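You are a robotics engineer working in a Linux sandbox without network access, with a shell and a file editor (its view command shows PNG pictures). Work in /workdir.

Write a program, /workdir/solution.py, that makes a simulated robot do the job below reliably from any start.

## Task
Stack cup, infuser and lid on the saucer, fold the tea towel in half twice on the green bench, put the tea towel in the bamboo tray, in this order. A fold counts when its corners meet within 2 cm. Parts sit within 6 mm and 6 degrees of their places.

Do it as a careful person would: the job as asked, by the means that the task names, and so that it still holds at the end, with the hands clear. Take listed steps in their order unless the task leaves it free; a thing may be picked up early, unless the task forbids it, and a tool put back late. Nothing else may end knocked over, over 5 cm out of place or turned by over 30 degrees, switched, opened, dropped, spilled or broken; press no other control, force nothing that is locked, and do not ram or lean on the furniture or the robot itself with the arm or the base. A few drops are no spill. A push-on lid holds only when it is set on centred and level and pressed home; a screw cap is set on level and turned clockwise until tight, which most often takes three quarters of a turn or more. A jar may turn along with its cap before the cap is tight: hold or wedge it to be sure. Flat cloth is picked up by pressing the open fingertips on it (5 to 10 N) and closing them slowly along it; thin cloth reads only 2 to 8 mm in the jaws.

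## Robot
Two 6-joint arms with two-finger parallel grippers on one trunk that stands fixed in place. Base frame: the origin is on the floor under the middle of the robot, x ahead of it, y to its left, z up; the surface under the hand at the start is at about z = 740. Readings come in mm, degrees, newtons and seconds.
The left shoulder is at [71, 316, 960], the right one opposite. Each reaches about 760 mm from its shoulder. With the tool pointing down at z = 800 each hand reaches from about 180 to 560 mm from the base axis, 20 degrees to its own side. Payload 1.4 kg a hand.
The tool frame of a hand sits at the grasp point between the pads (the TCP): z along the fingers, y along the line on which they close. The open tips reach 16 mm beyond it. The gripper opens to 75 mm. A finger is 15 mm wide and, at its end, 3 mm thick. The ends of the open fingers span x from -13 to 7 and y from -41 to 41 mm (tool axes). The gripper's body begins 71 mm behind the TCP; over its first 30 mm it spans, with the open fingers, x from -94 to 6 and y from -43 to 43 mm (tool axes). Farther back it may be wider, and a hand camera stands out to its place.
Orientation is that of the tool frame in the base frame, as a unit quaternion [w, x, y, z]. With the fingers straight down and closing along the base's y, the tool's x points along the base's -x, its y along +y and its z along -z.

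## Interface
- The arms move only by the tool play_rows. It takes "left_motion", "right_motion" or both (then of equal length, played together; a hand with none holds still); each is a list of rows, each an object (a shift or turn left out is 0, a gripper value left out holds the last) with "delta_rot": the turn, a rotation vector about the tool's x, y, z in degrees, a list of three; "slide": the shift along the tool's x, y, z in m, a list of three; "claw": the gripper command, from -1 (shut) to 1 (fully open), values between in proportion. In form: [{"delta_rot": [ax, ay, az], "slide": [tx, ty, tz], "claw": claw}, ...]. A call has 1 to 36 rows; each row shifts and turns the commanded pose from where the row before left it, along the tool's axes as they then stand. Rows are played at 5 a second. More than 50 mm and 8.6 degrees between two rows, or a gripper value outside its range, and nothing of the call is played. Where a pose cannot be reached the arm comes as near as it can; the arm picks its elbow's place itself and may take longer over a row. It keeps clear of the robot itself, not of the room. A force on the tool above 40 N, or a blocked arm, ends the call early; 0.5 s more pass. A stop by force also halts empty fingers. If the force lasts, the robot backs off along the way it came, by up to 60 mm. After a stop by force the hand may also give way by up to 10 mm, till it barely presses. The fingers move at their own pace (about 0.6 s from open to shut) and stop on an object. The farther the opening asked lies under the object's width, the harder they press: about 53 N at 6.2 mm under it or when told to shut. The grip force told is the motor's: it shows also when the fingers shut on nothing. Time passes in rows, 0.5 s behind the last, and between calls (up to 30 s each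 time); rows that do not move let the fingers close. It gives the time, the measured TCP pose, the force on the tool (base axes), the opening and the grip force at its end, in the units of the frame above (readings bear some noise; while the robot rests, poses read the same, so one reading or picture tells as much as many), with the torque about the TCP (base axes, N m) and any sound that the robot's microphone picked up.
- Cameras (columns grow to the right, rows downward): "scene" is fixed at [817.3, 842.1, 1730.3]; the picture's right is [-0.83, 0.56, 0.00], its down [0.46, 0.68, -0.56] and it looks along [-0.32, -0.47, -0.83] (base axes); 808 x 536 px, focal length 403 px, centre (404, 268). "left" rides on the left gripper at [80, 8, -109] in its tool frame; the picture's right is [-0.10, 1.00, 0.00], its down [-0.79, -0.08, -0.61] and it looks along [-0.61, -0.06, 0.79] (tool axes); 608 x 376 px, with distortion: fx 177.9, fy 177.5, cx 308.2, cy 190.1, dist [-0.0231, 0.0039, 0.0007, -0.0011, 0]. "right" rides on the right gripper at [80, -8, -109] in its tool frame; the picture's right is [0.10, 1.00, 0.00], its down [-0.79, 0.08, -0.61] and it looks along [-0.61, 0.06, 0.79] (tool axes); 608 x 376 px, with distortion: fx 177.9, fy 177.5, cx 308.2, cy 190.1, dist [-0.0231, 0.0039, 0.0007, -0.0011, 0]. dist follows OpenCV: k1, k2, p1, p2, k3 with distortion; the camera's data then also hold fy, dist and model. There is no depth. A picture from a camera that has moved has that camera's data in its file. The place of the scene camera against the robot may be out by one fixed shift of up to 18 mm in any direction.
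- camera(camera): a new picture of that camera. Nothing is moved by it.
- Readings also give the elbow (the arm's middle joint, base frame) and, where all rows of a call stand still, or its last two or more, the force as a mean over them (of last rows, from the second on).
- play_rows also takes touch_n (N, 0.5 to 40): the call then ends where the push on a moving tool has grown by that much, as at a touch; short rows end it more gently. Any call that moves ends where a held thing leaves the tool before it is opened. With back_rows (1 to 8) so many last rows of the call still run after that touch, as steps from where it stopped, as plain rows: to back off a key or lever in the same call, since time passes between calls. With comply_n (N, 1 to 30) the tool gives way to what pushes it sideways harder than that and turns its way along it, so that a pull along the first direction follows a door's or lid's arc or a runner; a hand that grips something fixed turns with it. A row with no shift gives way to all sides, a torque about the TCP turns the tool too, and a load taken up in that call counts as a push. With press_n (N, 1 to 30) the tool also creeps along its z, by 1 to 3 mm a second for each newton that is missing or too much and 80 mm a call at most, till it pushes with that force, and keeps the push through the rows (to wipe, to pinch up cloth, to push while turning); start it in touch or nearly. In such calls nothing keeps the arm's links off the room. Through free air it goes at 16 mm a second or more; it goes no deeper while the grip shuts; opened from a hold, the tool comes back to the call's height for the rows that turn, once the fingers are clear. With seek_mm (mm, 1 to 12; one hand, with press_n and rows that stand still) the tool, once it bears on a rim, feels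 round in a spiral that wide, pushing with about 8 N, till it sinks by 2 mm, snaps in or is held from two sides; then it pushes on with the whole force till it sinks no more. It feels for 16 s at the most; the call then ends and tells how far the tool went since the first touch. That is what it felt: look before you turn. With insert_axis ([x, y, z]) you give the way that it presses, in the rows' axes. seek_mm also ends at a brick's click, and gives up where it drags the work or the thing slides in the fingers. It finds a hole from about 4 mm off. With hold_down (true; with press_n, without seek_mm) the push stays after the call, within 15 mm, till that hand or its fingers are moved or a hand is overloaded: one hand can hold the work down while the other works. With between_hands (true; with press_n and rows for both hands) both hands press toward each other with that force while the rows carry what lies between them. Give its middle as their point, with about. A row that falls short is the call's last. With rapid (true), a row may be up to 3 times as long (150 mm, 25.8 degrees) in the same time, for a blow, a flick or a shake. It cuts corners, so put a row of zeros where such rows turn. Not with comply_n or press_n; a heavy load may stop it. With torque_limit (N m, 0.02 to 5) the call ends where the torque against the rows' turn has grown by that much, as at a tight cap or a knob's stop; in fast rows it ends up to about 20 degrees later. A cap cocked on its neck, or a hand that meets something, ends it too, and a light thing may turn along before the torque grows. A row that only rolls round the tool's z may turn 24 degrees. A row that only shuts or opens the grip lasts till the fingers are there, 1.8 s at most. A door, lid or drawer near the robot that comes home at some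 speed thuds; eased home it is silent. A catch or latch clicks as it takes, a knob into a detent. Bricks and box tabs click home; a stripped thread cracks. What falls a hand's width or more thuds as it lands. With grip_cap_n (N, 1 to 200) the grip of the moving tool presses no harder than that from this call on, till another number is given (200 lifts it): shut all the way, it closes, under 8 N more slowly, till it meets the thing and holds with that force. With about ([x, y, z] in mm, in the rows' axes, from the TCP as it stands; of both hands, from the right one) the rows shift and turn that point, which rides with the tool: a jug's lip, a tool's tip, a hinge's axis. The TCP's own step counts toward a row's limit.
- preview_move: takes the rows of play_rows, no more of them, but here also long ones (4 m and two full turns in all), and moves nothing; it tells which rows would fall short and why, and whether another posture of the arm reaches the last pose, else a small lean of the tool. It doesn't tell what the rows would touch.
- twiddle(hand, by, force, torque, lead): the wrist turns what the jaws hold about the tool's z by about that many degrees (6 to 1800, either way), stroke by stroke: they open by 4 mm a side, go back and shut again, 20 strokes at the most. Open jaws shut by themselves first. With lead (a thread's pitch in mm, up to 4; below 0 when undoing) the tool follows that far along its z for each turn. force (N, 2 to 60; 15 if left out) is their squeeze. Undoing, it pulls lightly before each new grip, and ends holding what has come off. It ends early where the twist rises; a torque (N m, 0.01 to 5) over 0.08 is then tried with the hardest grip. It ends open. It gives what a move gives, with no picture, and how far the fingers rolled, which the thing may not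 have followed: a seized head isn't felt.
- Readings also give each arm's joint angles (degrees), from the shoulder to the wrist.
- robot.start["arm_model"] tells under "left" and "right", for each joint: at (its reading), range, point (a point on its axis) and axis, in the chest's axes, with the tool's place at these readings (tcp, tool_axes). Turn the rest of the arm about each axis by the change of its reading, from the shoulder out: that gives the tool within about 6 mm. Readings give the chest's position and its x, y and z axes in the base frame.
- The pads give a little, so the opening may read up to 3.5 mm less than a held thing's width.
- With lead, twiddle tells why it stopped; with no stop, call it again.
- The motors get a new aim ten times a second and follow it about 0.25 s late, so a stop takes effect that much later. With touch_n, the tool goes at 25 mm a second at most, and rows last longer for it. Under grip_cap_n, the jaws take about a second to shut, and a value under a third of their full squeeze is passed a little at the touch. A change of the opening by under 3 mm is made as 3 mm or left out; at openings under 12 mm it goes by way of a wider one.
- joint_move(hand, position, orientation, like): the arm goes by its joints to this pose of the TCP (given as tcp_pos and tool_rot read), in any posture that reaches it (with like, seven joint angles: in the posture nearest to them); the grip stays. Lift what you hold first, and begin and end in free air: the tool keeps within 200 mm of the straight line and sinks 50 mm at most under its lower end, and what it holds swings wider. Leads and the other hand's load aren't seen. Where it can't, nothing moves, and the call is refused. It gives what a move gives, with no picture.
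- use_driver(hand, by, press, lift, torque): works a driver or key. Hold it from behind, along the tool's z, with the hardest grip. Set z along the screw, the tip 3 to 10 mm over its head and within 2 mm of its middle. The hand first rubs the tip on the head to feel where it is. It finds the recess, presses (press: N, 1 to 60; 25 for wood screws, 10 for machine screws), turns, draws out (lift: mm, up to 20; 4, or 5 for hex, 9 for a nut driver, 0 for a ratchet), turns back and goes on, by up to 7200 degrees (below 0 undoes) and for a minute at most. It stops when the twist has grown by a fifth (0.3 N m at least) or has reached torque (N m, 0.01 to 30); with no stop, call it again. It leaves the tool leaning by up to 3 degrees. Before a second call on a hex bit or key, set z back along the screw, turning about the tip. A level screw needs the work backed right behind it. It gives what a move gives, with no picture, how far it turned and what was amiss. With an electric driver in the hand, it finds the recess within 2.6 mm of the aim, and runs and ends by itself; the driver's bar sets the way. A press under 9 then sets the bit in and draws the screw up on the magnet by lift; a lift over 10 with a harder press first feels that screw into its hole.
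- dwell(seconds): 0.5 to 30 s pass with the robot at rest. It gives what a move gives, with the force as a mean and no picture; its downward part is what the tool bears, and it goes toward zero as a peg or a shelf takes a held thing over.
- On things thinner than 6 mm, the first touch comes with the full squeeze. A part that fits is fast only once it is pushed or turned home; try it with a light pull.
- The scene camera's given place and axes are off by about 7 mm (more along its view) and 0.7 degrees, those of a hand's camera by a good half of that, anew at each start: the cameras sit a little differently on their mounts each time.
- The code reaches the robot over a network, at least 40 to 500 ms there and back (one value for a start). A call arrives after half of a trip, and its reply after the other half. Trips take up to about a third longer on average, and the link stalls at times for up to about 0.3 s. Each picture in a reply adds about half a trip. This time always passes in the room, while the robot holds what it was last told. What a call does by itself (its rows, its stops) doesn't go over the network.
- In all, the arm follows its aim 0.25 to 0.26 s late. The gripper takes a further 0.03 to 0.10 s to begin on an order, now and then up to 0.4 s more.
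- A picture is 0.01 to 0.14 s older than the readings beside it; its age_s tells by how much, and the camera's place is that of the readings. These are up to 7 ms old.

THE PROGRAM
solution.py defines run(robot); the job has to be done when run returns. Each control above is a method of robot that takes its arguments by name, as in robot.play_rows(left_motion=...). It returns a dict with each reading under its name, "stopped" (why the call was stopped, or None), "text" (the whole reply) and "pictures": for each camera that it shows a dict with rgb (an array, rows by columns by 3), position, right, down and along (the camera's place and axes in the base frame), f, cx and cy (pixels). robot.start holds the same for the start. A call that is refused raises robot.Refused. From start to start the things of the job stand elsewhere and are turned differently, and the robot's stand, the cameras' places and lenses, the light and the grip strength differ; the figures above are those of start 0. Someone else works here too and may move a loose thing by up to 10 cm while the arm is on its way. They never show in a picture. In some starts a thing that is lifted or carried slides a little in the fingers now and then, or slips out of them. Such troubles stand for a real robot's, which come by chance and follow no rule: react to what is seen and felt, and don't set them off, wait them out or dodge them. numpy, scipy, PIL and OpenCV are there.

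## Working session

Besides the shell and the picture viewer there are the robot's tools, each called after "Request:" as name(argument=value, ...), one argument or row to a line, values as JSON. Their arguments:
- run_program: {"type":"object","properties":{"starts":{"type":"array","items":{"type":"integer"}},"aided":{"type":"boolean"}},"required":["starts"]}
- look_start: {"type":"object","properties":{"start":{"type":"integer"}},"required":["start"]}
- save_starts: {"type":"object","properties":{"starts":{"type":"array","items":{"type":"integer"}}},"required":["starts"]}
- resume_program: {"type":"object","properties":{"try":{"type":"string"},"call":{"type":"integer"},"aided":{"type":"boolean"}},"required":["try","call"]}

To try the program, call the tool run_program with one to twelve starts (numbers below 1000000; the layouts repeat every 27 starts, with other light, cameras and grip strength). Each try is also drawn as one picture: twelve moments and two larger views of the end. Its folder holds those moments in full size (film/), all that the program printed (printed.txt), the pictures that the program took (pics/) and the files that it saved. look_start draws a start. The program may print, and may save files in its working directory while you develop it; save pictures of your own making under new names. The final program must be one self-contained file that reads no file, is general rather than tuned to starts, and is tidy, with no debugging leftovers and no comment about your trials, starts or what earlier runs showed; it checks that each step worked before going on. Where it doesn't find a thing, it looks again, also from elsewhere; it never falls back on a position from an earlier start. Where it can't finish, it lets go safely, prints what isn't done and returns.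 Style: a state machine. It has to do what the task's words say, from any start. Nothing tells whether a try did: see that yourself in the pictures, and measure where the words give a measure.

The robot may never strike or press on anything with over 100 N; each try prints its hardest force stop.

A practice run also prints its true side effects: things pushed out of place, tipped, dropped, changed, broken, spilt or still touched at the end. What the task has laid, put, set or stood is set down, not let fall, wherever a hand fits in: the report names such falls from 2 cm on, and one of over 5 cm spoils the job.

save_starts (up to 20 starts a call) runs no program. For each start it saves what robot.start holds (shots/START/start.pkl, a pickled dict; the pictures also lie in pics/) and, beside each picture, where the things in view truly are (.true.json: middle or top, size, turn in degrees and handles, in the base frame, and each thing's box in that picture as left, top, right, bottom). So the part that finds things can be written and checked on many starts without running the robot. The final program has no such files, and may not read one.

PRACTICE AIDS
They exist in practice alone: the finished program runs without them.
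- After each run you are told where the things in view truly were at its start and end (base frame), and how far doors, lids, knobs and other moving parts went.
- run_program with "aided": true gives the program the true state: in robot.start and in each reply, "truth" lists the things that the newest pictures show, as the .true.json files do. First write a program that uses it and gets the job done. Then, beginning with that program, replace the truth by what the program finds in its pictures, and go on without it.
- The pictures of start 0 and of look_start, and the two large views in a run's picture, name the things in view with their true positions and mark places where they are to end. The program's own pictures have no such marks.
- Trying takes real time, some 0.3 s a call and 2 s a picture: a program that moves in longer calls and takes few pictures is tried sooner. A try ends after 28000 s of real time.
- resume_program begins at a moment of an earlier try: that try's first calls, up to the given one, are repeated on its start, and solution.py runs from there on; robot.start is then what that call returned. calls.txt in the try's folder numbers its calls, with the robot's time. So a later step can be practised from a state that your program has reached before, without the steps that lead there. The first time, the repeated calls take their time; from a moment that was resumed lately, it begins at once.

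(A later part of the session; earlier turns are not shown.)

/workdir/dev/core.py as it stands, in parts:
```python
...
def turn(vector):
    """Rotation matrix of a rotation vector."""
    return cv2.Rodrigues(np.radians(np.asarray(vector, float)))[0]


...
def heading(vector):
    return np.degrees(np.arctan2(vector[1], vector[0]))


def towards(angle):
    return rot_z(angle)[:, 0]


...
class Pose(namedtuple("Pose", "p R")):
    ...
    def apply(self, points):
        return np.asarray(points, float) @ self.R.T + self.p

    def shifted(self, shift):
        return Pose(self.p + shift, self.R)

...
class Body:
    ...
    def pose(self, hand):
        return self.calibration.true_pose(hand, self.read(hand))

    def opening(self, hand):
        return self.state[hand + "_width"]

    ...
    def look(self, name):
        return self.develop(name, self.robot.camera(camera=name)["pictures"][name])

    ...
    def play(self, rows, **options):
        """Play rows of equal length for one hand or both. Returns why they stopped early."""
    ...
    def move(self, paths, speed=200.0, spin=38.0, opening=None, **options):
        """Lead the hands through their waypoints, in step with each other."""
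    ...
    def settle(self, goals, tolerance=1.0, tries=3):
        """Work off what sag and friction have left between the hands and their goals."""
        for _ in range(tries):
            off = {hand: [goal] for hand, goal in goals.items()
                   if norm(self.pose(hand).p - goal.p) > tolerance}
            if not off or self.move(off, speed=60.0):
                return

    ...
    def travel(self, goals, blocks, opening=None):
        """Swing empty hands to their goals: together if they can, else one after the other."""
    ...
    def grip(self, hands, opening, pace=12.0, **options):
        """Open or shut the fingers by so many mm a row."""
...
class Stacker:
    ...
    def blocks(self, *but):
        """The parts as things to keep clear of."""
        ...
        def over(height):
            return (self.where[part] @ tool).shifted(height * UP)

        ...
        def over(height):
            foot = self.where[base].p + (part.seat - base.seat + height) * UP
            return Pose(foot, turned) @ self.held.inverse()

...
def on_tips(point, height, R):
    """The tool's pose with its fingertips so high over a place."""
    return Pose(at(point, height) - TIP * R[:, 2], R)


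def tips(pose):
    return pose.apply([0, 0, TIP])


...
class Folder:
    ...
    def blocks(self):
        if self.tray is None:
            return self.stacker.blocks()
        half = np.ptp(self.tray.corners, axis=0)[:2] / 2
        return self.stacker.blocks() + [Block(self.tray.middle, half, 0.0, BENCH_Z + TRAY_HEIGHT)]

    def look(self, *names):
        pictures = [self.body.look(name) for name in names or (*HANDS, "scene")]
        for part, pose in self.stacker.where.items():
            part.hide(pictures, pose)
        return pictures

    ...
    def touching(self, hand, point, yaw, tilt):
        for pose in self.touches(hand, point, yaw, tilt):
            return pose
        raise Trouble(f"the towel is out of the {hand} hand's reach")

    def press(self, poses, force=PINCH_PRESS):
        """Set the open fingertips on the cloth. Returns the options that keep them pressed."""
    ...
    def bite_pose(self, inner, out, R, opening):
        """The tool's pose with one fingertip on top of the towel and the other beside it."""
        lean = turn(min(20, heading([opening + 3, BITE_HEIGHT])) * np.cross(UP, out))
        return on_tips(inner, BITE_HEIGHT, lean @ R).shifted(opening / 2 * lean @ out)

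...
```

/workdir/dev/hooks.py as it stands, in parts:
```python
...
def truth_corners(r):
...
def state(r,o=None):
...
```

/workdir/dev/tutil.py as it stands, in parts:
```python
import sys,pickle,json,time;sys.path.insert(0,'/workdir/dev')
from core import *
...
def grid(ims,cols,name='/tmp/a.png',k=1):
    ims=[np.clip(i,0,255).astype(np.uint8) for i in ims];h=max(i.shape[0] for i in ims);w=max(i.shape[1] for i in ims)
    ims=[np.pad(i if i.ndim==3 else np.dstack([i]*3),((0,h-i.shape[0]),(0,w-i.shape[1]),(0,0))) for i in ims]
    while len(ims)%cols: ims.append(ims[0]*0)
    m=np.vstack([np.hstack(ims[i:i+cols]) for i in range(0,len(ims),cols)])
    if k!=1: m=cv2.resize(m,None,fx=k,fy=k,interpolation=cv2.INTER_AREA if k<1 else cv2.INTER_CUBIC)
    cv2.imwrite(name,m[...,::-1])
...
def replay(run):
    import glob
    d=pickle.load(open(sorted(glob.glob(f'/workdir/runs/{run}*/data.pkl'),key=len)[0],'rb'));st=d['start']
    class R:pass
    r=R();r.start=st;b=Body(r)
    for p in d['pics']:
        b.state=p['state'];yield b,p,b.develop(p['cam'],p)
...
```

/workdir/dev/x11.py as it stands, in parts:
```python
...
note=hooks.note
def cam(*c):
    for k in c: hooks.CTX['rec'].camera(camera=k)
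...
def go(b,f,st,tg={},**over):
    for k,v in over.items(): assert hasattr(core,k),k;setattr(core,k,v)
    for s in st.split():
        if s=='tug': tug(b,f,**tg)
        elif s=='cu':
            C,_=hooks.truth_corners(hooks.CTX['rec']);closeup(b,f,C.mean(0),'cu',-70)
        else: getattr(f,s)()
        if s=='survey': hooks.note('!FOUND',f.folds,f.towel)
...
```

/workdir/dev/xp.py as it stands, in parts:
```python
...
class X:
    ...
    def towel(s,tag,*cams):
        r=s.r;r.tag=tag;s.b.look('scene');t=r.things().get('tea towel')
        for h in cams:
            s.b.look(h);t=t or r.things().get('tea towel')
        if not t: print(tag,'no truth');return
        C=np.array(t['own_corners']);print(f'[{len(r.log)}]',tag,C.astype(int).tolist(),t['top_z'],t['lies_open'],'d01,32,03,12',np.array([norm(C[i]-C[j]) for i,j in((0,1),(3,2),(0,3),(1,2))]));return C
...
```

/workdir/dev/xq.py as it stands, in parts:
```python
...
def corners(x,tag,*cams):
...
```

View /tmp/a.png

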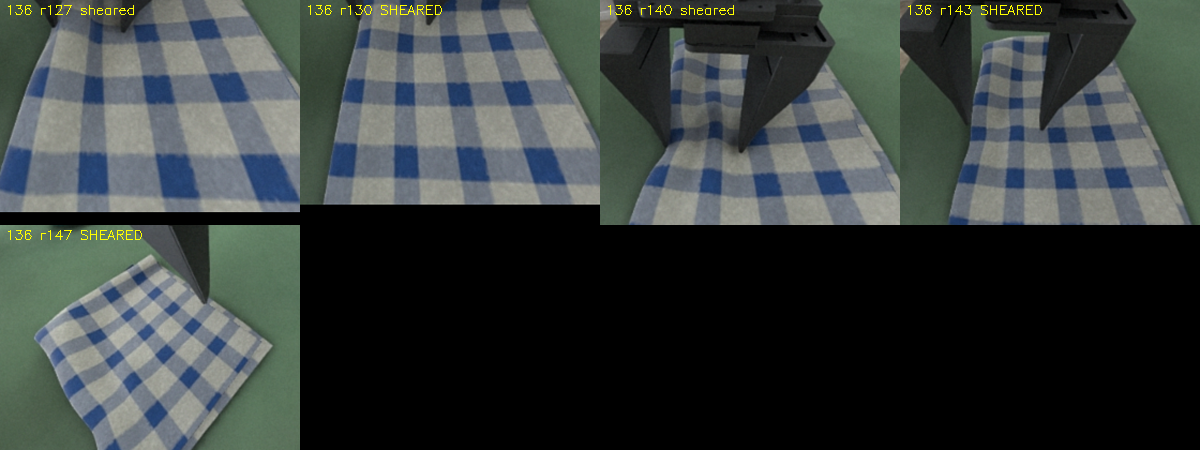

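```bash
cd /workdir
cat >> dev/x11.py <<'E'
def soft(b,f,d=68,h=4,F=14,W1=30,lift=7,lean=None,cap=None,a=None,W0=75):
    hand='right';out=f.diagonal if a is None else towards(f.towel.yaw+a);core.BITE_HEIGHT=h;core.BITE=d
    inner=f.towel.corners[1]-d*out;R=f.touching(hand,inner+d*out,heading(out)+90,0).R
    bp=lambda w:f.bite_pose(inner,out,R,w)
    b.travel({hand:bp(W0).shifted(60*UP)},f.blocks(),W0)
    c=f.towel.fit(f.look(hand),'cloth',5.0,4.0).corners[1];inner=c-d*out
    r=hooks.CTX['rec'];cam('scene');C,_=hooks.truth_corners(r);note('lengths',(C-inner)@out)
    pr=f.press({hand:bp(W0).shifted(2*UP)},F);note('moment',np.array(b.state['right_moment'])@np.cross(UP,out),b.state['right_wrist_force']);cam('right')
    for _ in range(5):
        widths=np.linspace(b.opening(hand),W1,1+max(2,int((b.opening(hand)-W1)/4)));poses=[bp(w) for w in widths]
        if not b.play({hand:list(map(row,poses,poses[1:],widths[1:]))+[{}]*2},**pr): break
    side=np.sign(R[:,1]@out);tip=lambda s:b.pose(hand).apply([0,s*side*b.opening(hand)/2,TIP])-inner
    note('!arch',b.opening(hand),tip(-1),tip(1),np.array(b.state['right_moment'])@np.cross(UP,out));cam('right')
    p=b.pose(hand);g=p.shifted(lift*UP) if lean is None else on_tips(tips(p),tips(p)[2]-BENCH_Z+lift,turn(lean*np.cross(UP,out))@R)
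    b.move({hand:[g]},speed=40);b.settle({hand:g},1.5,2);note('!lifted',tip(-1),tip(1))
    b.grip([hand],0,6.,**({'grip_cap_n':cap} if cap else {}));note('!BITTEN',b.opening(hand));cam('right')
    f.grasps={hand:on_tips(inner,0,R)}
def go4(b,f,s={},st='put_in_tray',**over):
    for k,v in over.items(): assert hasattr(core,k),k;setattr(core,k,v)
    soft(b,f,**s);go(b,f,st);cam('right')
E
echo "dict(run='131_start17',call=118,do='go4')" > dev/queue.txt
```

```text
(no output)
```

Request:
resume_program(
  try="131_start17",
  call=118,
  aided=true,
)

```text
start 17: the program ran to its end; ended at 166 s after 29 calls; force stops 0; side effects: none; picture: runs/137_start17/film.png
truly, at the start (base frame, mm): saucer middle [460.0, 343.0, 748.0], turned -80.0 degrees; infuser cup middle [242.0, 377.0, 776.0], turned 62.0 degrees; steel infuser middle [599.0, 383.0, 769.0], turned 141.0 degrees; cup lid middle [731.0, 358.0, 755.0], turned 56.0 degrees; tea towel middle [378.0, -3.0, 741.0], its own corners [[230.0, -234.0, 741.0], [540.0, -228.0, 741.0], [529.0, 230.0, 741.0], [215.0, 221.0, 743.0]], 99% lying open; green bench top [545.0, 0.0, 740.0], turned -90.0 degrees; linen tray top [395.0, -370.0, 745.0], turned -90.0 degrees; bamboo tray middle [395.0, -370.0, 755.0], turned -90.0 degrees
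truly, at the end (base frame, mm): saucer middle [460.0, 343.0, 748.0], turned -80.0 degrees; infuser cup middle [242.0, 377.0, 776.0], turned 62.0 degrees; steel infuser middle [599.0, 383.0, 769.0], turned 141.0 degrees; cup lid middle [731.0, 358.0, 755.0], turned 56.0 degrees; tea towel middle [396.0, -374.0, 750.0], its own corners [[295.0, -424.0, 746.0], [284.0, -436.0, 752.0], [277.0, -437.0, 746.0], [290.0, -437.0, 746.0]], 27% lying open; green bench top [545.0, 0.0, 740.0], turned -90.0 degrees; linen tray top [395.0, -370.0, 745.0], turned -90.0 degrees; bamboo tray middle [395.0, -370.0, 755.0], turned -90.0 degrees
VARIANT dict(run='131_start17',call=118,do='go4')
[135 147] !BITTEN 4.20 || GAP 54.8 [[-6,-1,-11],[3,-6,38],[2,3,-12],[1,3,-16]] at [457,-124,760] top 798.0
[145 165] !END || GAP 22.2 [[8,10,-2],[-2,-3,4],[-9,-4,-2],[4,-3,-2]] at [290,-434,748] top 771.0
```

```bash
cd /workdir; cat runs/137_start17/notes.txt | cut -c1-220; cat > /tmp/r.py <<'E'
# r RUNS tags cols : right camera, zoom on the fingertips
import sys,glob;sys.path.insert(0,'/workdir/dev')
from tutil import *
ims=[]
for run in sys.argv[1].split(','):
    d=pickle.load(open(sorted(glob.glob(f'/workdir/runs/{run}*/data.pkl'),key=len)[0],'rb'))
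    for p in d['pics']:
        if p['cam']!='right' or p['tag'] not in sys.argv[2].split(','): continue
        im=np.clip(np.array(p['rgb'])*1.5,0,255).astype(np.uint8)[::-1,::-1][125:255,220:380]
        im=cv2.resize(np.ascontiguousarray(im),(400,325),interpolation=cv2.INTER_CUBIC)
        cv2.putText(im,f"{run} {p['cam'][0]}{p['call']} {p['tag']}",(5,14),0,.45,(255,255,0),1);ims.append(im)
grid(ims,int(sys.argv[3]))
E
python3 /tmp/r.py 137 moment,arch,BITTEN,END 4
```

```text
[122 131] lengths [50.5,60.6,69.3,63.0]
[126 137] pressed [-0.7,0.2,-4.4]
[126 137] moment -0.22 [1.7,0.4,15.7]
[128 140] !arch 28.80 [2.0,-3.7,1.3] [18.5,-27.2,-1.6] 0.16 || GAP 33.3 [[-5,-2,-8],[7,1,23],[-1,-1,-6],[0,1,-8]] at [471,-135,749] top 781.0
[133 144] !lifted [0.8,-1.9,6.2] [17.3,-25.4,3.0] || GAP 36.1 [[-5,-2,-10],[7,0,24],[-1,-1,-6],[-1,2,-8]] at [470,-133,750] top 784.0
[135 147] !BITTEN 4.20 || GAP 54.8 [[-6,-1,-11],[3,-6,38],[2,3,-12],[1,3,-16]] at [457,-124,760] top 798.0
[138 151] hang 4.20
[141 154] over 4.20
[142 160] laid 4.20
[143 162] !open || GAP 46.1 [[-2,4,-7],[-1,-2,31],[2,-2,-9],[2,0,-15]] at [312,-420,767] top 798.0
[145 165] !END || GAP 22.2 [[8,10,-2],[-2,-3,4],[-9,-4,-2],[4,-3,-2]] at [290,-434,748] top 771.0
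```

View /tmp/a.png

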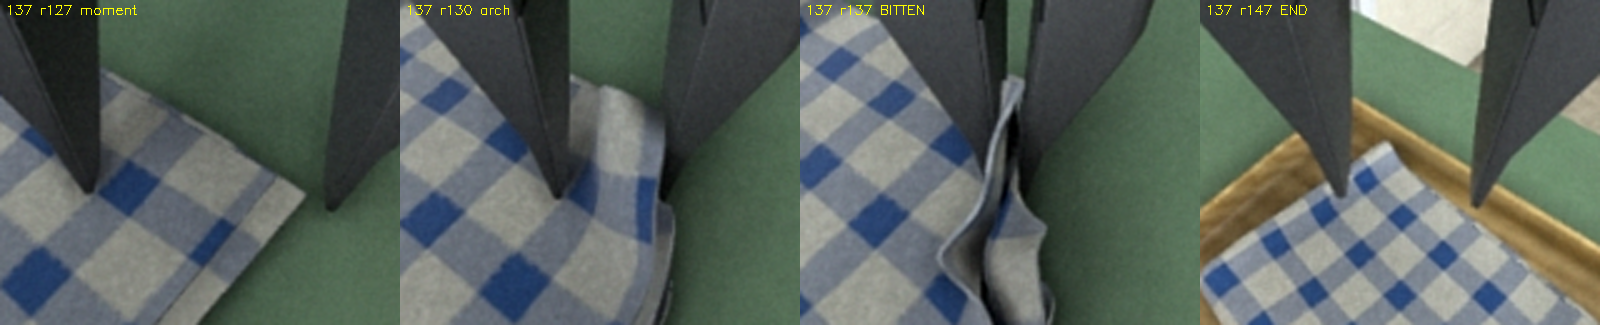

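```bash
cd /workdir; ls; wc -l src/*.py; cat src/g_towel.py
```

```text
dev
pics
runs
shots
solution.py
src
start0
  208 src/a_geometry.py
  382 src/b_pictures.py
  170 src/c_parts.py
  113 src/d_outlines.py
  214 src/e_body.py
  273 src/f_stack.py
  441 src/g_towel.py
  129 src/h_job.py
 1930 total


# ---------------------------------------------------------------------------- folding

PINCH_OPENING, PINCH_PRESS = 48.0, 7.5
NEAREST_HEM, SPINE_Y = 294.0, 40.0
PINCH_INSET = 35.0
SLACK = 35.0
LEDGE = 3.9
THINNEST = 0.8
OVERRUN = 1.3
# How the first fold may be laid, the best first: turned, with a lean, farther out, farther right.
FIRST_WAYS = sorted(product(range(-15, -46, -6), (0, 12, 24), (0, 25, 50, 75), (0, 25, 50)),
                    key=lambda way: np.dot(way, (-1, 1.5, 0.3, 0.3)))
SPINE_TILT, LEDGE_TILT, LEDGE_INSET = 22, 28, 2.2
BITE, BITE_HEIGHT, BITE_PRESS = 60.0, 4.0, 14.0
# Stations of a crease on its way down: how far before its end, how high, and the hands' lean.
FIRST_ARC = ((235, 258, 0), (205, 228, 0), (187, 218, 0), (218, 213, 0), (201, 189, 0),
             (140, 150, 0), (75, 95, 0), (42, 50, 0), (30, 24, 0))
SECOND_ARC = ((209, 167, 0), (185, 135, 4), (120, 99, 16), (75, 52, 32), (50, 26, 40),
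              (20, 22, 40), (0, 6, 40))
TRAY_ARC = ((274, 278), (259, 234), (207, 211), (120, 153), (54, 81), (25, 35), (0, 14))
LEANS = sorted((0.4 * abs(about) + abs(across) + 1e-3 * (about ** 2 + across ** 2), about, across)
               for about in range(-60, 61, 4) for across in range(-32, 33, 4))
SKEWS = sorted((0.5 * abs(tilt) + abs(yaw), tilt, yaw) for tilt in range(0, 21, 2)
               for yaw in range(-18, 19, 3))


def on_tips(point, height, R):
    """The tool's pose with its fingertips so high over a place."""
    return Pose(at(point, height) - TIP * R[:, 2], R)


def tips(pose):
    return pose.apply([0, 0, TIP])


def raised(poses, height):
    return {hand: pose.shifted(height * UP) for hand, pose in poses.items()}


def direct(poses):
    return {hand: [pose] for hand, pose in poses.items()}


class Folder:
    """Folds the towel: both hands lift each fold by the ends of its crease and lay it down.

    The first fold leaves a narrow ledge of the lower layer uncovered, so that the second pinch
    gets hold of that layer too."""

    def __init__(self, body, stacker):
        self.body, self.stacker = body, stacker
        self.towel = self.tray = self.size = self.grasps = self.check = None
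        self.folds = 0

    @property
    def bench_edge(self):
        return self.body.calibration.bench.p[0] - BENCH_HALF[0]

    @property
    def near_hem(self):
        """How near the towel may lie: on the bench, and with room for a hand beside the trunk."""
        return max(self.bench_edge + 15, NEAREST_HEM)

    @property
    def lane(self):
        """From where to where the bench is free between the tray and the saucer."""
        return self.tray.corners[:, 1].max(), self.stacker.where[SAUCER].p[1] - SAUCER.radius

    def blocks(self):
        if self.tray is None:
            return self.stacker.blocks()
        half = np.ptp(self.tray.corners, axis=0)[:2] / 2
        return self.stacker.blocks() + [Block(self.tray.middle, half, 0.0, BENCH_Z + TRAY_HEIGHT)]

    def look(self, *names):
        pictures = [self.body.look(name) for name in names or (*HANDS, "scene")]
        for part, pose in self.stacker.where.items():
            part.hide(pictures, pose)
        return pictures

    def find_towel(self, pictures):
        towel = Outline.find(pictures, self.body.calibration.bench, "cloth", 1.0, "blue")
        if towel is None:
            raise Trouble("the towel is not to be seen")
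        self.towel = towel
        note("towel", towel)

    def find_tray(self, pictures):
        tray = Outline.find(pictures, self.body.calibration.bench, "wood", TRAY_HEIGHT)
        if tray is None:
            raise Trouble("the tray is not to be seen")
        self.tray = tray
        note("tray", tray)

    def survey(self, ahead=0.0):
        """Find the towel and the tray from above."""
        middle = 0.5 * self.body.calibration.bench.p[1] - 30
        self.body.travel({hand: self.reaching(hand, [310 + ahead, middle + 220 * SIDE[hand]], 220,
                                              pointing_down(-10 * SIDE[hand]), towards(0))
                          for hand in HANDS}, self.blocks(), PINCH_OPENING)
        pictures = self.look()
        self.find_tray(pictures)
        self.find_towel(pictures)
        if not self.folds:
            self.size = self.towel.size

    def look_again(self):
        """Take new pictures, and make sure that the towel has stayed where it was."""
        pictures = self.look()
        if not self.towel.stays(pictures, 2.0):
            raise Trouble("the towel is not where it was")
        self.towel = self.towel.fit(pictures, "cloth", 1.0, 5.0)
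        note("towel", self.towel)
        return dict(zip(HANDS, pictures))

    def reaching(self, hand, point, height, R, axis):
        """The pose in reach that is nearest to the one wished.

        It leans about the given axis rather than across it."""
        for _, about, across in LEANS:
            pose = on_tips(point, height, turn(about * axis) @ turn(across * np.cross(axis, UP)) @ R)
            if self.body.reaches(hand, pose, 24.0 if height < 30 else 12.0):
                return pose
        raise Trouble(f"a place is out of the {hand} hand's reach")

    def touches(self, hand, point, yaw, tilt, room=-3.0):
        """The poses in reach with both fingertips on a point; the nearest to the wish first."""
        for _, more, skew in SKEWS:
            pose = on_tips(point, 0, pointing_down(yaw + skew, tilt + more))
            if (self.body.reaches(hand, pose)
                    and room_for(hand, pose, PINCH_OPENING, self.stacker.blocks()) > room):
                yield pose

    def touching(self, hand, point, yaw, tilt):
        for pose in self.touches(hand, point, yaw, tilt):
            return pose
        raise Trouble(f"the towel is out of the {hand} hand's reach")

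    def press(self, poses, force=PINCH_PRESS):
        """Set the open fingertips on the cloth. Returns the options that keep them pressed."""
        body = self.body
        body.lead(direct(raised(poses, 16)))
        body.settle(raised(poses, 14))
        body.move(direct(raised(poses, 5)), speed=40)
        down = unit(sum(-UP @ pose.R for pose in poses.values()))
        pressing = {"press_n": force, "insert_axis": down.tolist()}
        body.play({hand: [{}] * 6 for hand in poses}, **pressing)
        note("pressed", *(body.pose(hand).p - pose.p for hand, pose in poses.items()))
        return pressing

    def shift_needed(self):
        """How the spread towel has to move for both hands to get at its middle line."""
        towel, (right, left) = self.towel, self.lane
        shift = self.near_hem - towel.point(-1, 0)[0]
        half = np.ptp(towel.corners[:, 1]) / 2 + 12
        goal = min(max(np.clip(towel.middle[1], -90, 50), right + half), left - half)
        aside = goal - towel.middle[1]
        needed = not -35 < shift < 7 or towel.middle[1] < -130 and aside > 20
        return needed * np.array([shift + 8 * np.sign(shift), aside, 0.0])

    def slide(self, shift):
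        """Draw the towel over the bench, with the fingertips pressed on its leading side."""
        body, ahead = self.body, 0.8 * np.sign(shift[0])
        for tilt in range(0, 46, 3):
            poses = {}
            for hand in HANDS:
                point = self.towel.point(ahead, 0.6 * SIDE[hand])
                poses[hand] = on_tips(point, 0, pointing_down(bearing(hand, point), tilt))
            if all(body.reaches(hand, pose.shifted(way), 20) for hand, pose in poses.items()
                   for way in (0 * UP, 50 * UP, shift, shift + 50 * UP)):
                break
        note("slide", shift, tilt)
        body.travel(raised(poses, 50), self.blocks(), PINCH_OPENING)
        self.look_again()
        pressing = self.press(poses)
        apart = {hand: [0, 7 * SIDE[hand], 0] for hand in HANDS}
        body.move({hand: [body.pose(hand).shifted(share * (shift + apart[hand])) for share in (0.5, 1)]
                   for hand in HANDS}, speed=50, **pressing)
        body.step({hand: 50 * UP for hand in HANDS})

    def laying(self, way, end, arc, leans):
        """The hands' ways from their pinch: up till the towel hangs free, and down along an arc.

        None if they are out of reach, or too near to something."""
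        middle, axis = sum(map(tips, self.grasps.values())) / 2, np.cross(UP, way)
        stations = [(middle, 60, 0, 0.2), (middle, arc[0][1] - 50, 0, 1)]
        stations += [(end - before * way, height, lean, 1) for before, height, lean in arc]
        paths, blocks = {hand: [] for hand in HANDS}, self.blocks()
        for (place, height, lean, squared), (hand, grasp) in product(stations, self.grasps.items()):
            spin = rot_z(squared * wrap(heading(way) - 90 * (1 + self.folds) - self.towel.yaw))
            offset = spin @ (tips(grasp) - middle)
            R = turn((lean + leans[hand] * (height > 60)) * axis) @ spin @ grasp.R
            try:
                pose = self.reaching(hand, place + offset + unit(offset), height, R, axis)
            except Trouble:
                return None
            if min(block.gaps(balls(hand, pose, 0.0)).min() for block in blocks) < 3:
                return None
            paths[hand].append(pose)
        return paths

    def first_ways(self):
        """Ways to lay the first fold so that its spine comes to lie within the left hand's reach."""
        right, left = self.lane
        for yaw, lean, out, aside in FIRST_WAYS:
            way, (x, y, _) = towards(90 + yaw), (rectangle(self.size / 2) @ rot_z(yaw).T).max(0)
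            end = np.array([max(NEAREST_HEM + self.size[0] / 2 + out, self.bench_edge + 10 + x),
                            min(max(SPINE_Y, right + 25 + y), left - 135) - aside, 0])
            if (end[1] - y > right
                    and any(self.touches("left", end + 15 * way, yaw - 90, SPINE_TILT, 10.0))):
                note("way", yaw, lean, out, aside)
                yield way, end, FIRST_ARC, {"left": lean, "right": 0}

    def second_ways(self):
        """Ways to lay the second fold toward the robot."""
        y = max(sum(map(tips, self.grasps.values()))[1] / 2, self.lane[0] + 160)
        for aside, out in product((0, -40, 40), (45, 65, 25, 85, 105)):
            yield towards(180), [self.near_hem + out, y + aside, 0], SECOND_ARC, {"left": 0, "right": 0}

    def plan_laying(self, ways):
        """The first of these ways of laying down that the arms get through, and the hands' paths."""
        for way, *how in ways:
            paths = self.laying(way, *how)
            if paths and self.body.can(paths):
                note("easing", heading(way), how[0], how[2], *([np.degrees(np.arcsin(-p.R[:, 2] @ way)) for p in paths[h]] for h in HANDS))
                return way, paths
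        raise Trouble("the arms would be in each other's way")

    def check_pinch(self, poses, pressing, way, surplus):
        """Make sure that the shut fingers have drawn in both sides of every layer, and that the
        side toward way is longer by the surplus."""
        body, towel = self.body, self.towel
        sides = np.sign((towel.corners - towel.middle) @ way)
        seen = Outline(towel.corners - 14 * sides[:, None] * way).fit(self.look(), "cloth", 1.0, 12.0)
        drawn = sides @ (towel.corners - seen.corners) @ way / 2
        off = [2 * (seen.middle - tips(body.pose(hand))) @ way - surplus for hand in HANDS]
        note("PINCHED", [body.opening(hand) for hand in HANDS], off, drawn, seen)
        if min(map(body.opening, HANDS)) < THINNEST or drawn < 16 or max(map(abs, off)) > 24:
            body.grip(HANDS, PINCH_OPENING, 10.0, **pressing)
            raise Trouble("the pinch did not take the towel well")
        self.grasps = {hand: on_tips(tips(body.pose(hand)), 0, poses[hand].R) for hand in HANDS}

    def pinch_first(self):
        """Pinch up a crease a little to the right of the middle, with one hand behind the other."""
        body, share = self.body, 1 - 2 * PINCH_INSET / self.size[0]
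        places = {"left": (-share, -SLACK / self.size[1]), "right": (share, -SLACK / self.size[1])}
        poses = {hand: self.touching(hand, self.towel.point(*places[hand]), self.towel.yaw, tilt)
                 for hand, tilt in zip(HANDS, (25, 32))}
        body.travel({hand: self.reaching(hand, tips(pose) + [0, 45 * SIDE[hand], 0], 85, pose.R, towards(0))
                     for hand, pose in poses.items()}, self.blocks(), PINCH_OPENING)
        checks = []
        for hand, picture in self.look_again().items():
            seen = self.towel.fit([picture], "cloth", 1.0, 4.0)
            poses[hand] = on_tips(seen.point(*places[hand]), 0, poses[hand].R)
            checks.append(cross_section(picture, *seen.side(0.9 * places[hand][0], -1))[1])
        note("aim", *map(tips, poses.values()), checks)
        if checks == [None, None]:
            raise Trouble("the towel's side is not in view")
        self.check = next(check for check in checks[::-1] if check is not None)
        pressing = self.press(poses)
        body.grip(HANDS, 0, 10.0, **pressing)
        self.check_pinch(poses, pressing, self.towel.side(0, -1)[1], SLACK)

    def ledge(self, picture, origin, inward):
        """How far the lower layer stands out from under the top one; None if that can't be seen."""
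        edge = cross_section(picture, origin, inward)[0]
        check = cross_section(picture, origin + edge * inward, inward)[1]
        return None if check is None else (check - self.check + 10) % CHECK_PERIOD - 10

    def lift(self, paths):
        """Lift the pinched towel, and make sure that both hands still hold it."""
        self.body.lead({hand: path[:3] for hand, path in paths.items()}, speed=120)
        note("hang", [self.body.opening(hand) for hand in HANDS])
        if min(map(self.body.opening, HANDS)) < 0.5:
            raise Trouble("the towel has slipped from a hand")

    def release(self, way):
        body = self.body
        body.grip(HANDS, 26)
        body.step({hand: 6 * way + 25 * UP for hand in HANDS})
        self.grasps = None
        self.folds += 1
        body.withdraw()

    def put_down(self):
        """Lower the hands that hold the towel, and let go of it."""
        body, hands, self.grasps = self.body, list(self.grasps), None
        body.move({hand: [on_tips(tips(body.pose(hand)), TRAY_HEIGHT + 5, body.pose(hand).R)]
                   for hand in hands}, speed=80)
        body.grip(hands, PINCH_OPENING)

    def lay_first(self):
        """Lay the towel down folded, and draw its top layer on until the ledge shows under it."""
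        body = self.body
        way, paths = self.plan_laying(self.first_ways())
        self.lift(paths)
        for station in zip(*(path[3:] for path in paths.values())):
            goals = dict(zip(paths, station))
            body.lead(direct(goals), speed=100)
            note("station", *(tips(body.pose(hand)) for hand in HANDS))
        for _ in range(12):
            ledges = {}
            for hand, picture in zip(HANDS, self.look(*HANDS)):
                origin = at(tips(body.pose(hand)), 0) - (self.size[1] - SLACK - 30) / 2 * way
                ledges[hand] = self.ledge(picture, origin + 8 * SIDE[hand] * np.cross(way, UP), way)
            note("!ledge", *ledges.values(), *(tips(body.pose(hand)) for hand in HANDS))
            known = [ledge for ledge in ledges.values() if ledge is not None]
            if not known or np.mean(known) > LEDGE:
                break
            for hand, ledge in ledges.items():
                if ledge is None or ledge < LEDGE:
                    goals[hand] = goals[hand].shifted(3 * way)
            body.settle(goals, 0.7, 2)
        self.release(way)

    def pinch_second(self):
        """Pinch up the middle of the half towel: on its spine, and on the ledge of its open side."""
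        body, towel = self.body, self.towel
        poses = {"left": self.touching("left", towel.point(0, 1), towel.yaw - 90, SPINE_TILT),
                 "right": self.touching("right", towel.point(0, -1), towel.yaw + 90, LEDGE_TILT)}
        body.travel(raised(poses, 50), self.blocks(), PINCH_OPENING)
        insets = {"left": 5.0, "right": LEDGE_INSET - 3}
        for hand, picture in self.look_again().items():
            origin, inward = self.towel.fit([picture], "cloth", 1.0, 4.0).side(0, SIDE[hand])
            edge = cross_section(picture, origin, inward)[0]
            note("side", hand, edge, origin)
            R = poses[hand].R
            poses[hand] = Pose(origin + (edge + insets[hand]) * inward - R @ FINGERTIP[0], R)
        pressing = self.press_ledge(poses, inward, LEDGE_INSET)
        body.grip(HANDS, 0, 10.0, **pressing)
        for deeper in (1.0, 2.0):
            if body.opening("right") < THINNEST:
                note("!EMPTY", body.opening("left"))
                body.step({"right": 14 * UP})
                body.grip(["right"], PINCH_OPENING, 24.0)
                again = self.press_ledge({"right": poses["right"]}, inward, LEDGE_INSET + deeper)
                body.grip(["right"], 0, 10.0, **again)
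        self.check_pinch(poses, pressing, -self.towel.ahead, 0.0)

    def press_ledge(self, poses, inward, inset):
        """Press the hands on the towel, with the lowest corners of the right one's fingertips so
        far inward of its side. Returns the options that keep them pressed."""
        body, R = self.body, poses["right"].R
        for tolerance in np.linspace(0.7, 1.3, 7):
            pressing = self.press(poses)
            picture, corner = self.look("right")[0], body.pose("right").apply(FINGERTIP[0])
            picture.pose = picture.pose.shifted((BENCH_Z + 1 - corner[2]) * UP)
            off = cross_section(picture, at(corner, 0), inward)[0] + inset
            note("corner", off, corner)
            if abs(off) < tolerance:
                break
            aim = at(corner, 0) + (off - OVERRUN) * inward
            poses = {**poses, "right": Pose(aim - R @ FINGERTIP[0], R)}
        return pressing

    def lay_second(self):
        """Lay the half towel down folded, and draw its layers taut."""
        way, paths = self.plan_laying(self.second_ways())
        self.lift(paths)
        self.body.lead({hand: path[3:-2] for hand, path in paths.items()}, speed=100)
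        self.body.lead({hand: path[-2:] for hand, path in paths.items()}, speed=70)
        self.release(way)

    def lies_folded(self):
        """Whether the towel has the size that its folds should give it, within two centimetres."""
        size = self.size / [max(1, self.folds), 2]
        return max(abs(np.r_[self.towel.depths - size[0], self.towel.widths - size[1]])) < 20

    def bite_pose(self, inner, out, R, opening):
        """The tool's pose with one fingertip on top of the towel and the other beside it."""
        lean = turn(min(20, heading([opening + 3, BITE_HEIGHT])) * np.cross(UP, out))
        return on_tips(inner, BITE_HEIGHT, lean @ R).shifted(opening / 2 * lean @ out)

    @property
    def diagonal(self):
        """The way from the middle of the folded towel to where its four corners meet."""
        return towards(self.towel.yaw - heading(self.size))

    def bite(self):
        """Take the corner where the four corners meet, so that no layer can slide.

        One fingertip pins the layers, and the other sweeps the corner up against it."""
        body, hand, out = self.body, "right", self.diagonal
        inner = self.towel.corners[1] - BITE * out
        R = self.touching(hand, inner + BITE * out, heading(out) + 90, 0).R
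        body.travel({hand: self.bite_pose(inner, out, R, BITE + 14).shifted(75 * UP)},
                    self.blocks(), BITE + 14)
        inner = self.towel.fit([self.look_again()[hand]], "cloth", 5.0, 4.0).corners[1] - BITE * out
        note("bite at", inner + BITE * out, self.towel.corners[1])
        pressing = self.press({hand: self.bite_pose(inner, out, R, BITE + 14).shifted(2 * UP)}, BITE_PRESS)
        for _ in range(5):
            widths = np.linspace(body.opening(hand), 0, 1 + max(2, int(body.opening(hand) / 4)))
            poses = [self.bite_pose(inner, out, R, max(width, 6)) for width in widths]
            if not body.play({hand: list(map(row, poses, poses[1:], widths[1:])) + [{}] * 2}, **pressing):
                break
        note("!BITTEN", body.opening(hand))
        if body.opening(hand) < 1.5:
            body.grip([hand], BITE, 10.0)
            raise Trouble("the fingers did not take the towel's corner")
        self.grasps = {hand: on_tips(inner, 0, R)}

    def carrying(self, point, height, turned):
        """The pose of the hand that holds the towel's corner, with the towel turned by so much."""
        spin, R = rot_z(turned), self.grasps["right"].R
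        return self.reaching("right", point, height, spin @ R, spin @ np.cross(UP, self.diagonal))

    def put_in_tray(self):
        """Lift the towel by its corner, and lay it out along the tray's diagonal."""
        body, hand, out = self.body, "right", self.diagonal
        inner, turned = tips(self.grasps[hand]), 0.0
        rise = ((0, 60), (50, 160), (130, TRAY_ARC[0][1]))
        body.lead({hand: [self.carrying(inner - back * out, height, 0) for back, height in rise]},
                  speed=120)
        note("hang", body.opening(hand))
        for _ in range(3):
            about = wrap(self.tray.yaw - self.towel.yaw - 90)
            way = rot_z(about) @ out
            end = self.tray.middle + (norm(self.size) / 4 + 10 - BITE) * way
            arc = [self.carrying(end - before * way, height, about) for before, height in TRAY_ARC]
            midway = (tips(body.pose(hand)) + tips(arc[0])) / 2
            body.lead({hand: [self.carrying(midway, TRAY_ARC[0][1], (turned + about) / 2), arc[0]]},
                      speed=120)
            turned, pictures = about, self.look("left", "scene")
            note("over", body.opening(hand))
            if self.tray.stays(pictures, TRAY_HEIGHT):
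                break
            self.find_tray(pictures)
        body.lead({hand: arc[1:]}, speed=100)
        note("laid", body.opening(hand))
        body.grip([hand], 40, 8.0)
        note("!open")
        self.grasps, last = None, body.pose(hand)
        body.move({hand: [last.shifted(-50 * last.R[:, 2]), last.shifted(150 * UP - 80 * way)]}, speed=120)
        note("!END")

    def lies_in_tray(self):
        """Whether the towel's outline lies within the tray's."""
        local = (self.towel.corners - self.tray.middle) @ rot_z(self.tray.yaw)
        return (abs(local[:, :2]) < self.tray.size / 2).all()
```

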